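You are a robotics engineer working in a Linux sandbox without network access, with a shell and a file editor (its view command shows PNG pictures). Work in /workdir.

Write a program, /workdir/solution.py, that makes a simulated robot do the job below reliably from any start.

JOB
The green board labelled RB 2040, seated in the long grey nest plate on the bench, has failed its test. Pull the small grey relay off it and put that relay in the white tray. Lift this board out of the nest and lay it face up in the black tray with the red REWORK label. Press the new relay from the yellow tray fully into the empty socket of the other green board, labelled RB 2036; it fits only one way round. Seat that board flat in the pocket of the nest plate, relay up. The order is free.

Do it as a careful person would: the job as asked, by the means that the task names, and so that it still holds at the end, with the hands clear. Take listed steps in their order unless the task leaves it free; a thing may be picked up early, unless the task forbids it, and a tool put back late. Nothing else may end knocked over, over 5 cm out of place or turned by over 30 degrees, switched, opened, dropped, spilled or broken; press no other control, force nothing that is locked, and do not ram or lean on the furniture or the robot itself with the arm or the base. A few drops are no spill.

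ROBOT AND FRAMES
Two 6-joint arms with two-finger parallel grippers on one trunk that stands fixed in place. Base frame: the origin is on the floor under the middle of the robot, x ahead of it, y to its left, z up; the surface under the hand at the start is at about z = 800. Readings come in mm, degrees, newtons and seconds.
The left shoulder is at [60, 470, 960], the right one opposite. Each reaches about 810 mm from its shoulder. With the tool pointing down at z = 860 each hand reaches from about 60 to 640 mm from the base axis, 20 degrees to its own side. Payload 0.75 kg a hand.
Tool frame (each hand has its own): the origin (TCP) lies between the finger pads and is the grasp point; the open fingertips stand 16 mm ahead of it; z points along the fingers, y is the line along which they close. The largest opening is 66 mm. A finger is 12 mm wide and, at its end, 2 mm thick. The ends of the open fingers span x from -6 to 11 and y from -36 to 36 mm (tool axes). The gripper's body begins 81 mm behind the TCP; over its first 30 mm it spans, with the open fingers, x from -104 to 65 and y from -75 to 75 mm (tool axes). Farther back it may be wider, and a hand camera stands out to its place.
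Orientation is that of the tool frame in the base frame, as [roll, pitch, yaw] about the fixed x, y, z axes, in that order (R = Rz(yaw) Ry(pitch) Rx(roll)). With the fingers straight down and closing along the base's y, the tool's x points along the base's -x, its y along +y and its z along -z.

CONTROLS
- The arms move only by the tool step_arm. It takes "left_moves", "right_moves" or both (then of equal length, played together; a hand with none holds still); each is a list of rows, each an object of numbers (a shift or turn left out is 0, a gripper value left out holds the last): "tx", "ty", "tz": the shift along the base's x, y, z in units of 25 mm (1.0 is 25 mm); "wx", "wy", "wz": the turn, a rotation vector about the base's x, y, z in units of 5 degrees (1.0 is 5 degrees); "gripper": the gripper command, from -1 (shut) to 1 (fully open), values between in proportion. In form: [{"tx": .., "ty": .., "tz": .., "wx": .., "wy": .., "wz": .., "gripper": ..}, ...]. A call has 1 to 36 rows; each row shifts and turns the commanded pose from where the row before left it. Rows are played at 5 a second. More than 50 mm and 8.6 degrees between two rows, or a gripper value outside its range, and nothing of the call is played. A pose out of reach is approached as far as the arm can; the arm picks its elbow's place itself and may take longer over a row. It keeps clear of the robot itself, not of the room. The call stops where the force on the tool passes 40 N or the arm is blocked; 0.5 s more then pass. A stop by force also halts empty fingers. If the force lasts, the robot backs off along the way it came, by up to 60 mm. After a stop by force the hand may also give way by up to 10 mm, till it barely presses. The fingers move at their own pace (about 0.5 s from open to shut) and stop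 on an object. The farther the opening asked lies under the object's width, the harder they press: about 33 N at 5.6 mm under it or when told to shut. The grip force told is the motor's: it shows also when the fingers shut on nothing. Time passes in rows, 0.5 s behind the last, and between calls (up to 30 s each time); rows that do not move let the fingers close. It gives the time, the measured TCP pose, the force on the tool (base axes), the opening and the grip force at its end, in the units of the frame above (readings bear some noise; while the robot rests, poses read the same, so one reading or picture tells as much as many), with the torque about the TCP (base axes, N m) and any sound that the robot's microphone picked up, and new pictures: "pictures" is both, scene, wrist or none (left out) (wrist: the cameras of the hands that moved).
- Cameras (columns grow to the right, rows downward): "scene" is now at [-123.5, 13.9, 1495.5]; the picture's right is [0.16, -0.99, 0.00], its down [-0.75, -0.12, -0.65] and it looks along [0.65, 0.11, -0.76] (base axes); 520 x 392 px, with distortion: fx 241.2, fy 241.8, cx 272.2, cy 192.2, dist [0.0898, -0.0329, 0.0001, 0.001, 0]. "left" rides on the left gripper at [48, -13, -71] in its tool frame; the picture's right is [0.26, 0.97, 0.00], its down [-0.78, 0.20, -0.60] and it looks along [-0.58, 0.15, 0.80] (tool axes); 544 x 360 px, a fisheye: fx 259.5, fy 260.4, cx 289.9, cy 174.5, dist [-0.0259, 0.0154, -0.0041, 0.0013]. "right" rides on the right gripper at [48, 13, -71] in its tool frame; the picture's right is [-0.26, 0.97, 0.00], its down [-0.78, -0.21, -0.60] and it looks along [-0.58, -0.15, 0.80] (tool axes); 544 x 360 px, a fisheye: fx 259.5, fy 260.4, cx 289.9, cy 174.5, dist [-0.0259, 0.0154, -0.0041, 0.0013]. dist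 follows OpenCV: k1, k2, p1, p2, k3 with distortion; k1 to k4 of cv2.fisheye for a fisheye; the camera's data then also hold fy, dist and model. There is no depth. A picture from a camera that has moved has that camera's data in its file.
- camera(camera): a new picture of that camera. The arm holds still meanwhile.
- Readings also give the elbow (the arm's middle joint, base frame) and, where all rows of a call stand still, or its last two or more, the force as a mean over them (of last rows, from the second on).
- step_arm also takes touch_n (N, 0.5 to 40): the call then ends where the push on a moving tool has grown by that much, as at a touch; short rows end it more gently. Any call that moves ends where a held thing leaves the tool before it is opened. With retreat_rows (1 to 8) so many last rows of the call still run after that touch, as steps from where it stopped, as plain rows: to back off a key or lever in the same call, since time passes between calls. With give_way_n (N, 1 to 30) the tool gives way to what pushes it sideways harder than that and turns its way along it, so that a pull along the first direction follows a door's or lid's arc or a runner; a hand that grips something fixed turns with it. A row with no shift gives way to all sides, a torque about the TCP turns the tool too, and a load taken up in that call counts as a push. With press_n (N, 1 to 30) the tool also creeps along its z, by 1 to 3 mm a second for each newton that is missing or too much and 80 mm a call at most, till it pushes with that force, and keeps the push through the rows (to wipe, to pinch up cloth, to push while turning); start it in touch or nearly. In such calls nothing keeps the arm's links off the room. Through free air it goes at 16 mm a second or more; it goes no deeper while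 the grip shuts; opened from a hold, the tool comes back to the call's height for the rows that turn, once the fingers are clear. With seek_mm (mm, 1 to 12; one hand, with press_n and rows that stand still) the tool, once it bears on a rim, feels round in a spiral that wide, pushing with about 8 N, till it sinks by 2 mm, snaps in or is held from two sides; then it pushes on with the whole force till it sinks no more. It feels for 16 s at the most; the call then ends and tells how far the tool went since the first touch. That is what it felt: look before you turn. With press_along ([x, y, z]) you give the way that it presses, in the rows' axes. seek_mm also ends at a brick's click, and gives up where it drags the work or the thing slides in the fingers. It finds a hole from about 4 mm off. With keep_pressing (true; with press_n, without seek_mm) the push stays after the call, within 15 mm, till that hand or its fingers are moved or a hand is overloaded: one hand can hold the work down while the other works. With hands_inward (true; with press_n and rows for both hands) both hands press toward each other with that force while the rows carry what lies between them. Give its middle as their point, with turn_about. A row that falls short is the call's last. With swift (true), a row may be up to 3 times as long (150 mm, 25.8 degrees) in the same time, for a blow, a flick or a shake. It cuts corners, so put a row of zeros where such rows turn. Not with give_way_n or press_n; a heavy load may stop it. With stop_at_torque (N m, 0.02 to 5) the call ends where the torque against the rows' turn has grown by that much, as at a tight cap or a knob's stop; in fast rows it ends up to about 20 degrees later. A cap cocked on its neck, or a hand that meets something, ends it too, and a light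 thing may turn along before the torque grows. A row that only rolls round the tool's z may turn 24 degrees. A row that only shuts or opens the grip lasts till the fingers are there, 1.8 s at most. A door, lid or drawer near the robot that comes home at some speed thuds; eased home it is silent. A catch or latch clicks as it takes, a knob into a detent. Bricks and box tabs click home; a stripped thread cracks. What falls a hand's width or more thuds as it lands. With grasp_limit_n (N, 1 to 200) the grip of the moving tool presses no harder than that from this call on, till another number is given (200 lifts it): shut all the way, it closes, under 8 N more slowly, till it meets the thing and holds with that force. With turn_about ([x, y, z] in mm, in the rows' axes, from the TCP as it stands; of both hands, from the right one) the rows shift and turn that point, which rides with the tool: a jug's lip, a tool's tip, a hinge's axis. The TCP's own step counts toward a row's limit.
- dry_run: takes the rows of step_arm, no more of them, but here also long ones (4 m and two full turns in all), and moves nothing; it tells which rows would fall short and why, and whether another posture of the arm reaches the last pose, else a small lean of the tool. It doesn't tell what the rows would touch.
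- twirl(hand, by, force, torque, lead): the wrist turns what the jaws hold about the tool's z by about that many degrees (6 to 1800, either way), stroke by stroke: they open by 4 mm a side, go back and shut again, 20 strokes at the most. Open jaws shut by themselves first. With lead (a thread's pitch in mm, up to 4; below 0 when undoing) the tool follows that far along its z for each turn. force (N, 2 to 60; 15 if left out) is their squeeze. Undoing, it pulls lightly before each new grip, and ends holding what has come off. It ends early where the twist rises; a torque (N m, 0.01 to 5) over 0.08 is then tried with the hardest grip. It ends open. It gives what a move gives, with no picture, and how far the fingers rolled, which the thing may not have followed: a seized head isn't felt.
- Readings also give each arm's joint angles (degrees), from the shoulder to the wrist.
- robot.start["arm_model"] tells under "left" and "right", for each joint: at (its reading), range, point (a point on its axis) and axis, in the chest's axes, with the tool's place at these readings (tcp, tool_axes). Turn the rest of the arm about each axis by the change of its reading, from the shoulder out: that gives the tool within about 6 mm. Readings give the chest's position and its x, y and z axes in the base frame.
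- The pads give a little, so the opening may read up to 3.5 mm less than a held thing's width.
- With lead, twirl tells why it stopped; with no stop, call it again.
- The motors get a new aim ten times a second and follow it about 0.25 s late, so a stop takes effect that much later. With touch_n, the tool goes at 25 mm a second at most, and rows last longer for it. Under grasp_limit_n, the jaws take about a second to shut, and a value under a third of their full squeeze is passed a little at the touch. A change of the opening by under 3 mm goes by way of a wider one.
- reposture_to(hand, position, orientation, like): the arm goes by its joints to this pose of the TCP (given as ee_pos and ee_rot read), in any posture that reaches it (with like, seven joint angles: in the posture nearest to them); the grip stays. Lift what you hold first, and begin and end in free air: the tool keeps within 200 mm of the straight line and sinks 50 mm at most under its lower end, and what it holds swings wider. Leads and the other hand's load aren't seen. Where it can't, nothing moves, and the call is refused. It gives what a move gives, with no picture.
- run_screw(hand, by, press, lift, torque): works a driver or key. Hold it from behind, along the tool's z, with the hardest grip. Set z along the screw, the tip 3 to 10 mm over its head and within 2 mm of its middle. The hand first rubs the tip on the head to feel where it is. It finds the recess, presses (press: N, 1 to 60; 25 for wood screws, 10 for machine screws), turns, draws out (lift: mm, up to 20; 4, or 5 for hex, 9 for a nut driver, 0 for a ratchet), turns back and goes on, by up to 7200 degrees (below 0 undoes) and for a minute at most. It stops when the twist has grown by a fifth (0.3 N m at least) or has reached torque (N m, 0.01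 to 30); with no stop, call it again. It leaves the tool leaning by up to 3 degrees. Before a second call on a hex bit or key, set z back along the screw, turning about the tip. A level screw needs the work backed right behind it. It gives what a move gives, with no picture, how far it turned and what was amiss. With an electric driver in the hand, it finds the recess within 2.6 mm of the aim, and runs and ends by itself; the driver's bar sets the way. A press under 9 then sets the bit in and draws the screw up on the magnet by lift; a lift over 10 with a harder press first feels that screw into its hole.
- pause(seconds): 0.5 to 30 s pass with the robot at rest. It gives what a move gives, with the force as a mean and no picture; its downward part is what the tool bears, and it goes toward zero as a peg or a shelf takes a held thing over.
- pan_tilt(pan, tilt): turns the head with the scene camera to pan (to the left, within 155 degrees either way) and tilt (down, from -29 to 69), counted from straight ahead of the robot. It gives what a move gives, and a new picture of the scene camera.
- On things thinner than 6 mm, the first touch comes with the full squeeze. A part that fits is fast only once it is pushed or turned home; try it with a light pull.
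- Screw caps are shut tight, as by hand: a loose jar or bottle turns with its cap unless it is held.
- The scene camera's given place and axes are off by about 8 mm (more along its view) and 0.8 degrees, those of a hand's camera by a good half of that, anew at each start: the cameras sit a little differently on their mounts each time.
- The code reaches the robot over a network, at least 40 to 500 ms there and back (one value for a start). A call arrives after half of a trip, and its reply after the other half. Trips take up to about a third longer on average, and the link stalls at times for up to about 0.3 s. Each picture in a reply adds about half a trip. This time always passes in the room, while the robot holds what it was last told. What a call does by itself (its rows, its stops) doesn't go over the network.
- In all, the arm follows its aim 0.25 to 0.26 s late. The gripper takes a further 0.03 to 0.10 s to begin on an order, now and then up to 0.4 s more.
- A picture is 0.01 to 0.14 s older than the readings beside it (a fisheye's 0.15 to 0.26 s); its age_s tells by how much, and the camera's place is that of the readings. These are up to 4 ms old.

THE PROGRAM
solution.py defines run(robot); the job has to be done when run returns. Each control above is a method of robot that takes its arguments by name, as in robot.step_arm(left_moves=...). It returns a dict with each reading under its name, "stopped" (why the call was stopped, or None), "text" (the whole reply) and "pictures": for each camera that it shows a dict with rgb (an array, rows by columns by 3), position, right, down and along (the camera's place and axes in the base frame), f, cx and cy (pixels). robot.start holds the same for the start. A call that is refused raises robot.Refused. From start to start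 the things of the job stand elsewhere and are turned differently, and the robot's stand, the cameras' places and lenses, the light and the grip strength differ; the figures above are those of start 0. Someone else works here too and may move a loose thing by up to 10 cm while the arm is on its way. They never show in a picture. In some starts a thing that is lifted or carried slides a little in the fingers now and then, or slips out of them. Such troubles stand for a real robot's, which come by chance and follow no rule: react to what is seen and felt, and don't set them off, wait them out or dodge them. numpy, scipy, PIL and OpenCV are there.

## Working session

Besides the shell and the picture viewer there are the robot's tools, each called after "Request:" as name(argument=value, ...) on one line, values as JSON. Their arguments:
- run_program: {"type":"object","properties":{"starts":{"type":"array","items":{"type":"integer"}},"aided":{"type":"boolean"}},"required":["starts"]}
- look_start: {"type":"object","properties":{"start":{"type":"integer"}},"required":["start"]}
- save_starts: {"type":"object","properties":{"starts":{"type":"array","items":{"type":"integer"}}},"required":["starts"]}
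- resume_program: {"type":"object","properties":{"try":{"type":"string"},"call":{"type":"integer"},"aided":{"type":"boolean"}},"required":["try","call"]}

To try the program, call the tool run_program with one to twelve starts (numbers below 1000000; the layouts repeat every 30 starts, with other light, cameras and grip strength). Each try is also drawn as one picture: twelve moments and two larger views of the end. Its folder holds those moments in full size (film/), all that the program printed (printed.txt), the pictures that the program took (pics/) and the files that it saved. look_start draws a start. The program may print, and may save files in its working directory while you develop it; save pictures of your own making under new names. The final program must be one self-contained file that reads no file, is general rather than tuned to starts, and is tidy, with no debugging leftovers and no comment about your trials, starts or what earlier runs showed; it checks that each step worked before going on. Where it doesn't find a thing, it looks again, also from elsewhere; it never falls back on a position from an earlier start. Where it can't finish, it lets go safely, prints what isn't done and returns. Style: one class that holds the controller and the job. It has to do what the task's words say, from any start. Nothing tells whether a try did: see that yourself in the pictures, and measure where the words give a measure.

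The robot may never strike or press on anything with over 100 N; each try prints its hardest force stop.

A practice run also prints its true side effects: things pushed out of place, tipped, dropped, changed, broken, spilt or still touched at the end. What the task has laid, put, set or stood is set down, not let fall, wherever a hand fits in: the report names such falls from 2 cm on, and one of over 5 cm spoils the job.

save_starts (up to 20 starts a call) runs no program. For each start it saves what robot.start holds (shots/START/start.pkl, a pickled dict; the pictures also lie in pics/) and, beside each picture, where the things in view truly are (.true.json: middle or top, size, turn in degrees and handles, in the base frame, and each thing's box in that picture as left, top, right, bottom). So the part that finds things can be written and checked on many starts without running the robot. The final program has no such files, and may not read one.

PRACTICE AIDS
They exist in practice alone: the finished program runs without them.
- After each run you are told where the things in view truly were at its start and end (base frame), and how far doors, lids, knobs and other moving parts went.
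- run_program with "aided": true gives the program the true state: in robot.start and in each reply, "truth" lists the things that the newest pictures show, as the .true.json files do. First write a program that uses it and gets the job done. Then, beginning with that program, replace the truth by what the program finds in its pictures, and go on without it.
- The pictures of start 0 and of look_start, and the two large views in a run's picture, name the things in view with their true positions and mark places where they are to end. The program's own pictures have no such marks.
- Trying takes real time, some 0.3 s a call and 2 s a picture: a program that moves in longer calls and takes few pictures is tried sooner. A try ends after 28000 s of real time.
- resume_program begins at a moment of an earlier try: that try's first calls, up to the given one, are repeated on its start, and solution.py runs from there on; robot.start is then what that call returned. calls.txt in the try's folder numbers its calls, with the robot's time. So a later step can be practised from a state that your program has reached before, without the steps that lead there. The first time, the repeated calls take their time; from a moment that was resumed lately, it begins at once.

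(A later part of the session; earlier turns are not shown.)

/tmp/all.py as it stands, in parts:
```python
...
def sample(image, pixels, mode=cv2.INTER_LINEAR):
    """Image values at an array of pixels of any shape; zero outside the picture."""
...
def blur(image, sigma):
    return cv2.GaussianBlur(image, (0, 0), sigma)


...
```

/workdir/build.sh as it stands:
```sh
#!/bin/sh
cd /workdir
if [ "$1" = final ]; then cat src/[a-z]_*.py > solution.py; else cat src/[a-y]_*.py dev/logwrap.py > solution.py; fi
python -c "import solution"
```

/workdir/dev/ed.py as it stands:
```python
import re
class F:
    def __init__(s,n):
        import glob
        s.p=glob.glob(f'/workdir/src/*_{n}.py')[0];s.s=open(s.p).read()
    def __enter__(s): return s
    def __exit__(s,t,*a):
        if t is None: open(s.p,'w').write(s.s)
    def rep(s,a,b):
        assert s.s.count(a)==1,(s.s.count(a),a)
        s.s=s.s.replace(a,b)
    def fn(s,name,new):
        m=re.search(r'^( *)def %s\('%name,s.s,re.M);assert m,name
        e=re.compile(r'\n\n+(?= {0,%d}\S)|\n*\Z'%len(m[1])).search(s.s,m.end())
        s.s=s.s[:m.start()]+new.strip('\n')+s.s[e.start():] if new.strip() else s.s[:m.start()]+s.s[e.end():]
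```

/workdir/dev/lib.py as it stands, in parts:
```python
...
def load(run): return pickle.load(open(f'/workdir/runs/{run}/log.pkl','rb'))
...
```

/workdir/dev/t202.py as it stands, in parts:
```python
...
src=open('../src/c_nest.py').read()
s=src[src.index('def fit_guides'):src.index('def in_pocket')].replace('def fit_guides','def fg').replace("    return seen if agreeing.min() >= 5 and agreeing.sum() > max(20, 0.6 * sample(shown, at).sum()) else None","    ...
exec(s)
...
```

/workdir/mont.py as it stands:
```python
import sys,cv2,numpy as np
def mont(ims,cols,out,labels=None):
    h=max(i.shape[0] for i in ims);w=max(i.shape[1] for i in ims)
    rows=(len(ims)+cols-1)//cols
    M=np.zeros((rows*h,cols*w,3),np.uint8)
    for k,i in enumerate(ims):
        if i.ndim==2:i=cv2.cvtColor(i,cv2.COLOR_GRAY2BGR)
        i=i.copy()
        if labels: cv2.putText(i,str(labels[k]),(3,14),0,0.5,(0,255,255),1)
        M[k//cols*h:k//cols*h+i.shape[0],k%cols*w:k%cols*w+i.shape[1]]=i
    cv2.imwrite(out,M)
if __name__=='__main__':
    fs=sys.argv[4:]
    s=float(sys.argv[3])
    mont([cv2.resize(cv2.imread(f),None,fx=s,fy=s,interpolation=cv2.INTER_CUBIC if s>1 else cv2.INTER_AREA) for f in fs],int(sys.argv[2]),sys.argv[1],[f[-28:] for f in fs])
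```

```bash
cd /workdir/dev; cat > e42.py <<'E'
from ed import *
with F('nest') as f:
    f.rep("""    return seen if agreeing.min() >= 5 and agreeing.sum() > max(20, 0.6 * sample(shown, at).sum()) else None""",
"""    expected = sample(shown, at) @ (sample(grey, at + 2.5 * normal) < 243)      # no edge shows against glare
    return seen if agreeing.min() >= 5 and agreeing.sum() > max(20, 0.6 * expected) else None""")
E
python e42.py; cd ..; awk 'length>120' src/*.py; ./build.sh; cat src/c_relay.py src/b_fingers.py src/d_arm.py
```

```text
# ---------------------------------------------------------------- the relays
# Relay frame: origin in the middle of the top, x along the print. The notch for the socket's key is at -x.

RELAY_HALF = np.array([14.0, 6.0])
RELAY_HIGH = 12.0
SEATED = shift(18, 4, 13.88)          # a relay that is fully home, in its board's frame
PRINT = (                             # the strokes of "24 V 8 A"
    ((-11.35, 1.15), (-10.85, 1.6), (-10.05, 1.75), (-9.3, 1.5), (-9.2, 0.85), (-9.6, 0.2), (-11.35, -1.4),
     (-9, -1.45)),
    ((-6.35, -1.55), (-6.35, 1.75), (-6.7, 1.7), (-8.3, -0.65), (-5.5, -0.65)),
    ((-3.4, 1.8), (-2.15, -1.5), (-1.85, -1.5), (-0.55, 1.8)),
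    ((4.45, 0.2), (3.6, 0.55), (3.5, 1.3), (4.45, 1.7), (5.4, 1.3), (5.3, 0.55), (4.45, 0.2), (3.45, -0.3),
     (3.45, -1.05), (4.45, -1.5), (5.5, -1.05), (5.5, -0.3), (4.45, 0.2)),
    ((7.85, -1.55), (9.1, 1.75), (9.5, 1.75), (10.85, -1.55)), ((8.3, -0.5), (10.3, -0.5)))


def print_canvas(sigma):
    """A picture of the print, 20 pixels to the millimetre, under a blur of sigma millimetres."""
    canvas = np.zeros((320, 640), np.float32)
    strokes = [np.round(20 * np.add(stroke, (16, 8))).astype(np.int32) for stroke in PRINT]
    cv2.polylines(canvas, strokes, False, 1.0, 15)
    return blur(canvas, 20 * sigma)


def print_at(canvas, points):
    return sample(canvas, 20 * (points[..., :2] + (16, 8)))


def fit_relay(pic, seen, spread):
    """Refines a relay's pose in the camera's frame on its print; gives the pose and the correlation.

    spread tells how far each shift and turn, in the relay's own axes, may be off."""
    points = grid(np.arange(-12.6, 12.3, 0.35), np.arange(-3.4, 3.7, 0.35), [0])
    shown = sample(pic['open'], project(pic, apply(seen, points))) > 0.99
    if shown.mean() < 0.6:
        return seen, 0.0
    points, start = points[shown], seen
    x, y = points[:, 0], points[:, 1]
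    shading = np.linalg.qr(np.c_[x ** 0, x, x * x, x ** 3, y, x * y])[0]

    def contrast(values):
        values = values - shading @ (shading.T @ values)
        return values / (values.std() + 1e-6)

    for sigma in (1.5, 0.6):
        grey = blur(grey_of(pic), sigma).astype(float)
        wanted = contrast(print_at(print_canvas(np.hypot(sigma, 0.9) * norm(seen[:3, 3]) / pic['f']), points))

        def misses(v):
            pixels = project(pic, apply(seen @ from_vector(v), points))
            return contrast(ndimage.map_coordinates(grey, pixels.T[::-1], order=1, mode='nearest')) - wanted

        def prior(v):
            return to_vector(inv(start) @ seen @ from_vector(v)) / spread

        seen = seen @ from_vector(solve(misses, 6, 0.7, prior, 6))
    return seen, 1 - (misses(np.zeros(6)) ** 2).mean() / 2


def search_relays(pic, guess, radius, turns, count):
    """Relays within radius of a guessed pose in the camera's frame, and turned from it in one of these ways.

    Gives pose and correlation of the count likeliest."""
    cell, eye = 0.5, inv(guess)[:3, 3]
    across = np.arange(-radius - 16, radius + 16.1, cell)
    view = sample(grey_of(pic), project(pic, apply(guess, grid(across, across, [0])))).reshape(len(across), -1)
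    view = blur(view, 0.8) - blur(view, 3.0)
    patch = grid(np.arange(-16, 16.1, cell), np.arange(-16, 16.1, cell), [0]).reshape(65, 65, 3)
    canvas, guesses = print_canvas(0.9 * norm(eye) / pic['f']), []
    for turn, scale in product(turns, (0.96, 1.0, 1.04)):
        origin, points = apply(inv(turn), eye), apply(inv(turn), patch / scale)
        if origin[2] < 0.3 * norm(eye):
            continue
        points = origin + (points - origin) * origin[2] / np.maximum(origin[2] - points[..., 2:], 1)
        window = (abs(points[..., :2]) < (12.7, 3.8)).all(-1).astype(np.float32)
        pattern = print_at(canvas, points)
        pattern = (blur(pattern, 0.8) - blur(pattern, 3.0)) * window
        energy = cv2.matchTemplate(view * view + 0.5, window, cv2.TM_CCORR)
        match = cv2.matchTemplate(view, pattern / norm(pattern), cv2.TM_CCORR) / np.sqrt(np.maximum(energy, 1))
        for i, j in np.argwhere((match == cv2.dilate(match, np.ones((31, 31)))) & (match > 0.4)):
            place = np.array([i * cell - radius, j * cell - radius, 0])
            guesses.append((match[i, j], guess @ shift(*eye + (place - eye) / scale) @ turn))
    guesses.sort(key=lambda found: -found[0])
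    return [fit_relay(pic, seen, [3, 3, 2, 0.05, 0.05, 5]) for _, seen in guesses[:count]]


def fit_lean(pic, seen, match, axes):
    """Lets a fitted relay lean about its x and y by these shares, if that matches its print clearly better."""
    leaning, better = fit_relay(pic, seen, [3, 3, 3, *0.05 + 18 * np.abs(axes), 5])
    return (leaning, better - 0.003) if better - 0.003 > match else (seen, match)


def body_light(pic, seen):
    """How bright the picture is, on a log scale, where a relay at this pose would have its dark body."""
    points = grid(np.linspace(-12, 12, 7), (-4.5, 0, 4.5), (-1.5, -6, -10.5))
    return np.log(sample(grey_of(pic), project(pic, apply(seen, points))) + 30).mean()


def relay_height(pic):
    """How far the relay on the board in this picture stands above its seat, and how well its print shows."""
    seen, match = fit_relay(pic, pic['board'] @ SEATED, [0.3, 0.3, 3, 0.05, 0.05, 2])
    return (inv(pic['board'] @ SEATED) @ seen)[2, 3], match


# ---------------------------------------------------------------- the fingers, as the hand's camera sees them

TIP = np.array([3.4, 0.0, 16.0])      # middle between the fingers' end edges, tool frame
TIP_HALF = 4.87                       # half the length of an end edge
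TIP_THICK = 1.95
FRONT_FLARE, BACK_FLARE, OUTER_FLARE, INNER_FLARE = 0.2, 0.364, 0.438, 0.101


def finger_edges(gap):
    """The outline of both wide open fingers."""
    y, rows = gap / 2, []
    rows += segment(TIP + [0, y, 0], (1, 0, 0), np.linspace(-3, 3, 8), (0, 0, 1))
    rows += segment(TIP + [-TIP_HALF, y, 0], (-BACK_FLARE, INNER_FLARE, -1), np.linspace(2, 44, 20), (-1, 0, 0))
    rows += segment(TIP + [TIP_HALF, y + TIP_THICK, 0], (FRONT_FLARE, OUTER_FLARE, -1),
                    np.linspace(2, 26, 14), (0, 1, 0))
    rows = np.array(rows, float)
    return np.concatenate([rows, rows * [1, -1, 1]])


def fit_mount(views, given):
    """The camera's pose in the tool frame from (picture, gap) pairs, and the share of outline that agrees."""
    pic, gap = views[0]
    edges = finger_edges(gap)
    _, normal = edge_pixels(pic, inv(given), edges)
    offsets = grid(np.arange(-14, 14.1), np.arange(-11, 11.1), np.arange(-22, 22.1))
    at = project(pic, apply(inv(given), edges[None, :, 0] - offsets[:, None]))
    grey = blur(grey_of(pic), 1.5)
    contrast = np.tanh((sample(grey, at + 3 * normal) - sample(grey, at - 3 * normal)) / 60)
    mount = shift(*offsets[contrast.mean(1).argmax()]) @ given
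    for reach in (6, 3, 2):
        found = []
        for pic, gap in views:
            edges = finger_edges(gap)
            at, normal = edge_pixels(pic, inv(mount), edges)
            step, slope = find_steps(grey_of(pic), at, normal, reach)
            found.append((pic, edges[slope > 8, 0], step[slope > 8], normal[slope > 8]))

        def misses(v):
            seen = inv(mount @ from_vector(v))
            return np.concatenate([((project(p, apply(seen, e)) - s) * n).sum(1) for p, e, s, n in found])

        def prior(v):
            return to_vector(inv(given) @ mount @ from_vector(v)) / [4, 4, 8, 0.25, 0.25, 0.25]

        mount = mount @ from_vector(solve(misses, 6, reach / 8, prior))
    return mount, (abs(misses(np.zeros(6))) < 0.6).sum() / (len(edges) * len(views))


def open_view(pic, mount, gap):
    """1 where the picture shows the room, 0 on the fingers and at the picture's border."""
    height, width = pic['rgb'].shape[:2]
    mask = np.zeros((height, width), np.uint8)
    cv2.circle(mask, (int(pic['cx']), int(pic['cy'])), int(1.06 * pic['f']), 1, -1)
    for side in (1, -1):
        rings = []
        for t in np.arange(0, 73, 8.0):
            xs = (TIP_HALF + FRONT_FLARE * t, -TIP_HALF - BACK_FLARE * t)
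            ys = (gap / 2 + INNER_FLARE * t, gap / 2 + TIP_THICK + OUTER_FLARE * t)
            rings.append(project(pic, apply(inv(mount), [TIP + [x, side * y, -t] for x in xs for y in ys])))
        for near, far in zip(rings, rings[1:]):
            cv2.fillConvexPoly(mask, cv2.convexHull(np.round(np.r_[near, far]).astype(np.int32)), 0)
    mask[[0, -1]] = mask[:, [0, -1]] = 0
    return cv2.erode(mask, cv2.getStructuringElement(cv2.MORPH_ELLIPSE, (5, 5))).astype(np.float32)


# ---------------------------------------------------------------- the arms' kinematics
# Joints: waist, shoulder (from upright), elbow (from straight), forearm roll, wrist bend, tool roll.

DOWN = np.diag([-1.0, 1.0, -1.0, 1.0])                   # fingers down, camera on the robot's side
JOINT_LOW = np.array([-150, -40, 26, -125, 12, -166])    # the part of the joints' ranges that is used
JOINT_HIGH = np.array([150, 77, 150, 125, 120, 166])
STRETCHED = 18                                           # the reading of an elbow that is all but straight
DECK_FRONT, DECK_TOP = 184, 834                          # the robot's own deck


def arm_chain(model, chest):
    shoulder, elbow, wrist = np.array(model['point'], float)[[1, 3, 5]]
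    return dict(shoulder=shoulder + chest, upper=norm(elbow - shoulder), fore=norm(wrist - elbow),
                hand=norm(model['tcp'] - wrist))


def forward(chain, angles):
    """The tool's pose, and the fingertips' shift for one degree of each joint."""
    frame, points, axes = shift(*chain['shoulder']), [], []
    for axis, angle, length in zip((2, 1, 1, 2, 1, 2), angles, (0, chain['upper'], chain['fore'], 0, chain['hand'], 0)):
        points.append(frame[:3, 3])
        axes.append(frame[:3, axis])
        frame = frame @ spin(*angle * np.eye(3)[axis]) @ shift(z=length)
    return frame, np.radians(np.cross(axes, apply(frame, TIP) - np.array(points))).T


def inverse(chain, tools):
    """Joint angles, elbow up, for one pose of the tool or an array of them."""
    x, y, z = np.moveaxis(tools[..., :3, 3] - chain['hand'] * tools[..., :3, 2] - chain['shoulder'], -1, 0)
    a, b = chain['upper'], chain['fore']
    waist = np.arctan2(y, x)
    elbow = np.arccos(np.clip((x * x + y * y + z * z - a * a - b * b) / (2 * a * b), -1, 1))
    shoulder = np.arctan2(np.hypot(x, y), z) - np.arctan2(b * np.sin(elbow), a + b * np.cos(elbow))
    cw, sw, cp, sp = np.cos(waist), np.sin(waist), np.cos(shoulder + elbow), np.sin(shoulder + elbow)
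    forearm = np.stack([cw * cp, sw * cp, -sp, -sw, cw, 0 * cw, cw * sp, sw * sp, cp], -1)
    r = forearm.reshape(waist.shape + (3, 3)) @ tools[..., :3, :3]
    return np.degrees(np.stack([waist, shoulder, elbow, np.arctan2(r[..., 1, 2], r[..., 0, 2]),
                                np.arccos(np.clip(r[..., 2, 2], -1, 1)), np.arctan2(r[..., 2, 1], -r[..., 2, 0])], -1))


def spare_angle(angles):
    """How far the tightest joint is from the end of its range."""
    return np.minimum(angles - JOINT_LOW, JOINT_HIGH - angles).min(-1)


def straight_path(chain, start, goal, slacks=(1,)):
    """Finely spaced joint angles that take the fingertips straight from start to goal; None if there are none.

    A turn about the upright keeps what the hand holds level. It may go either way round, and early or late.
    The joints may pass the ends of their ranges by the least of the slacks that will do."""
    ends = inverse(chain, np.array([start, goal]))
    change = goal[:3, :3] @ start[:3, :3].T
    swing = np.degrees(np.arctan2(change[1, 0] - change[0, 1], change[0, 0] + change[1, 1]))
    lean = between(start, spin(z=-swing) @ goal)[3:]
    t = np.linspace(0, 1, 81)[:, None]
    tools = np.tile(np.eye(4), (len(t), 1, 1))
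    for slack, yaw in product(slacks, (swing, swing - np.copysign(360, swing))):
        for share in (t, np.clip(4 * t, 0, 1), np.clip(4 * t - 3, 0, 1), np.clip(4 * t - 1.5, 0, 1)):
            turns = (Rotation.from_rotvec(share * [0, 0, yaw], degrees=True)
                     * Rotation.from_rotvec(share * lean, degrees=True))
            tools[:, :3, :3] = turns.as_matrix() @ start[:3, :3]
            tools[:, :3, 3] = (1 - t) * apply(start, TIP) + t * apply(goal, TIP) - tools[:, :3, :3] @ TIP
            path = inverse(chain, tools)
            if (spare_angle(path).min() > min(0, spare_angle(ends[0])) - slack and path[:, 2].min() > 12
                    and abs(np.diff(path, axis=0)).max() < 60):
                return path
    return None


def paced(chain, path, step):
    """The path in rows that start and end gently and go at most step millimetres each."""
    ends = [apply(forward(chain, angles)[0], TIP) for angles in path[[0, -1]]]
    turns = abs(np.diff(path, axis=0))
    effort = np.maximum(norm(turns, axis=1) / min(8.0, step / 2), norm(ends[1] - ends[0]) / len(turns) / step)
    effort = np.r_[0, np.cumsum(effort + 1e-9)]
    t = np.linspace(0, 1, max(2, int(np.ceil(1.5 * effort[-1]))) + 1)
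    return np.array([np.interp(t * t * (3 - 2 * t) * effort[-1], effort, joint) for joint in path.T]).T


def hand_at(point, yaw=0.0, pitch=0.0, roll=0.0):
    """The tool's pose with its fingertips at point; the camera looks toward yaw, pitch leans the hand away from it."""
    return shift(*point) @ spin(z=yaw) @ spin(x=roll) @ spin(y=pitch) @ DOWN @ shift(*-TIP)


def hand_balls(hand):
    """Spheres (x, y, z, radius; tool frame) that cover a hand, from the middle of its fingers to its wrist."""
    side = -1 if hand == 'left' else 1
    pairs = [(1, 14, -12, 12), (0, 19, -30, 17), (-1, 24, -52, 24), (-3, 20, -90, 22), (-3, 58, -90, 21),
             (-88, 10, -113, 21), (-60, 10, -122, 18)]
    singles = [(2, 0, 2, 4), (51, 13 * side, -81, 15), (-12, 0, -118, 32), (0, 0, -160, 45), (0, 0, -195, 40)]
    return np.r_[pairs, np.multiply(pairs, (1, -1, 1, 1)), singles]


def ball_places(tools, balls):
    return balls[:, :3] @ np.swapaxes(tools[..., :3, :3], -1, -2) + tools[..., None, :3, 3]


def hands_apart(left, right):
    """The free distance between the hands at these poses, or arrays of poses, with a margin around their bodies."""
    a, b = hand_balls('left'), hand_balls('right')
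    distance = norm(ball_places(left, a)[..., :, None, :] - ball_places(right, b)[..., None, :, :], axis=-1)
    radii = a[:, 3] + 8 * (a[:, 2] < -60)
    return (distance - radii[:, None] - radii).min((-1, -2))
```

Request:
save_starts(starts=[226,227,228,229,230,231,232,233,234,235,236,237,238,239,240,241,242,243,244,245])

```text
shots/226: start.pkl, pics/000_scene.true.json, pics/000_right.true.json, pics/000_left.true.json
shots/227: start.pkl, pics/000_scene.true.json, pics/000_right.true.json, pics/000_left.true.json
shots/228: start.pkl, pics/000_scene.true.json, pics/000_right.true.json, pics/000_left.true.json
shots/229: start.pkl, pics/000_scene.true.json, pics/000_right.true.json, pics/000_left.true.json
shots/230: start.pkl, pics/000_scene.true.json, pics/000_right.true.json, pics/000_left.true.json
shots/231: start.pkl, pics/000_scene.true.json, pics/000_right.true.json, pics/000_left.true.json
shots/232: start.pkl, pics/000_scene.true.json, pics/000_right.true.json, pics/000_left.true.json
shots/233: start.pkl, pics/000_scene.true.json, pics/000_right.true.json, pics/000_left.true.json
shots/234: start.pkl, pics/000_scene.true.json, pics/000_right.true.json, pics/000_left.true.json
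shots/235: start.pkl, pics/000_scene.true.json, pics/000_right.true.json, pics/000_left.true.json
shots/236: start.pkl, pics/000_scene.true.json, pics/000_right.true.json, pics/000_left.true.json
shots/237: start.pkl, pics/000_scene.true.json, pics/000_right.true.json, pics/000_left.true.json
shots/238: start.pkl, pics/000_scene.true.json, pics/000_right.true.json, pics/000_left.true.json
shots/239: start.pkl, pics/000_scene.true.json, pics/000_right.true.json, pics/000_left.true.json
shots/240: start.pkl, pics/000_scene.true.json, pics/000_right.true.json, pics/000_left.true.json
shots/241: start.pkl, pics/000_scene.true.json, pics/000_right.true.json, pics/000_left.true.json
shots/242: start.pkl, pics/000_scene.true.json, pics/000_right.true.json, pics/000_left.true.json
shots/243: start.pkl, pics/000_scene.true.json, pics/000_right.true.json, pics/000_left.true.json
shots/244: start.pkl, pics/000_scene.true.json, pics/000_right.true.json, pics/000_left.true.json
shots/245: start.pkl, pics/000_scene.true.json, pics/000_right.true.json, pics/000_left.true.json
```

Request:
save_starts(starts=[246,247,248,249,250,251,252,253,254,255,256,257,258,259,260,261,262,263,264,265])

```text
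shots/246: start.pkl, pics/000_scene.true.json, pics/000_right.true.json, pics/000_left.true.json
shots/247: start.pkl, pics/000_scene.true.json, pics/000_right.true.json, pics/000_left.true.json
shots/248: start.pkl, pics/000_scene.true.json, pics/000_right.true.json, pics/000_left.true.json
shots/249: start.pkl, pics/000_scene.true.json, pics/000_right.true.json, pics/000_left.true.json
shots/250: start.pkl, pics/000_scene.true.json, pics/000_right.true.json, pics/000_left.true.json
shots/251: start.pkl, pics/000_scene.true.json, pics/000_right.true.json, pics/000_left.true.json
shots/252: start.pkl, pics/000_scene.true.json, pics/000_right.true.json, pics/000_left.true.json
shots/253: start.pkl, pics/000_scene.true.json, pics/000_right.true.json, pics/000_left.true.json
shots/254: start.pkl, pics/000_scene.true.json, pics/000_right.true.json, pics/000_left.true.json
shots/255: start.pkl, pics/000_scene.true.json, pics/000_right.true.json, pics/000_left.true.json
shots/256: start.pkl, pics/000_scene.true.json, pics/000_right.true.json, pics/000_left.true.json
shots/257: start.pkl, pics/000_scene.true.json, pics/000_right.true.json, pics/000_left.true.json
shots/258: start.pkl, pics/000_scene.true.json, pics/000_right.true.json, pics/000_left.true.json
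shots/259: start.pkl, pics/000_scene.true.json, pics/000_right.true.json, pics/000_left.true.json
shots/260: start.pkl, pics/000_scene.true.json, pics/000_right.true.json, pics/000_left.true.json
shots/261: start.pkl, pics/000_scene.true.json, pics/000_right.true.json, pics/000_left.true.json
shots/262: start.pkl, pics/000_scene.true.json, pics/000_right.true.json, pics/000_left.true.json
shots/263: start.pkl, pics/000_scene.true.json, pics/000_right.true.json, pics/000_left.true.json
shots/264: start.pkl, pics/000_scene.true.json, pics/000_right.true.json, pics/000_left.true.json
shots/265: start.pkl, pics/000_scene.true.json, pics/000_right.true.json, pics/000_left.true.json
```

```bash
cd /workdir/dev; ls ../shots | sort -n | tr '\n' ' ' | cut -c1-900; cat > t_light.py <<'E'
from lib import *
rows={}
for d in glob.glob('../shots/*'):
    n=int(os.path.basename(d));s=pickle.load(open(d+'/start.pkl','rb'));r=[]
    for cam in ('scene','left','right'):
        im=s['pictures'][cam]['rgb'].astype(np.float32)
        if cam!='scene': im=im[:,90:490]
        g=im.mean(2);hi=im[g>np.percentile(g,60)].mean(0)
        fine=g-blur(g,1.0);coarse=blur(g,1.5)-blur(g,3)
        r+=[g.mean(),(g>248).mean(),np.log(hi[0]/hi[2]),np.median(abs(fine)),np.percentile(abs(fine),99)/np.percentile(abs(coarse),99)]
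    rows[n]=r
N=np.array(sorted(rows));R=np.array([rows[n] for n in N])
for j,name in enumerate([c+' '+q for c in 'SLR' for q in ('mean','sat','cast','noise','sharp')]):
    o=np.argsort(R[:,j]);print(name,' '.join('%d:%.2f'%(N[i],R[i,j]) for i in o[:4]),'|%.2f|'%np.median(R[:,j]),' '.join('%d:%.2f'%(N[i],R[i,j]) for i in o[-4:]))
E
python t_light.py
```

```text
0 1 2 3 4 5 6 7 8 9 10 11 12 13 14 15 16 17 18 19 20 21 22 23 24 25 26 27 28 29 58 59 88 200 201 202 203 204 205 206 207 208 209 210 211 212 213 214 215 216 217 218 219 226 227 228 229 230 231 232 233 234 235 236 237 238 239 240 241 242 243 244 245 246 247 248 249 250 251 252 253 254 255 256 257 258 259 260 261 262 263 264 265 
S mean 238:81.81 227:84.87 244:86.34 26:88.47 |102.65| 23:130.34 257:130.80 250:131.68 217:131.91
S sat 7:0.00 12:0.00 58:0.00 20:0.00 |0.00| 253:0.03 217:0.04 23:0.05 257:0.09
S cast 258:-0.17 235:-0.13 256:-0.13 22:-0.12 |0.00| 218:0.10 257:0.11 8:0.12 253:0.18
S noise 264:0.67 260:0.68 214:0.69 4:0.69 |0.79| 219:0.92 231:0.93 248:0.94 212:0.95
S sharp 29:0.83 1:0.84 254:0.84 233:0.84 |1.15| 8:1.45 59:1.49 212:1.49 27:1.53
L mean 26:101.80 228:104.01 204:109.07 208:110.11 |133.98| 250:168.38 251:171.64 257:177.46 202:181.77
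L sat 1:0.00 7:0.00 11:0.00 8:0.00 |0.00| 251:0.06 253:0.07 257:0.30 202:0.42
L cast 216:-0.15 11:-0.14 23:-0.11 251:-0.09 |0.01| 260:0.09 2:0.10 26:0.11 248:0.14
L noise 257:0.60 228:0.60 3:0.63 207:0.63 |0.71| 58:0.85 206:0.86 247:0.88 59:0.90
L sharp 242:0.53 3:0.54 227:0.56 2:0.56 |0.91| 234:1.41 246:1.42 59:1.43 262:1.48
R mean 6:78.79 209:96.55 2:98.29 215:99.41 |125.07| 24:155.29 257:163.98 219:168.36 23:168.45
R sat 0:0.00 2:0.00 6:0.00 10:0.00 |0.00| 232:0.16 23:0.18 257:0.20 219:0.22
R cast 235:-0.14 29:-0.14 21:-0.13 255:-0.13 |-0.03| 234:0.09 253:0.09 26:0.09 241:0.23
R noise 10:0.53 246:0.53 260:0.54 24:0.54 |0.67| 204:0.80 208:0.81 29:0.81 232:0.82
R sharp 16:0.51 28:0.55 252:0.56 256:0.58 |0.91| 204:1.34 230:1.34 232:1.39 216:1.44
```

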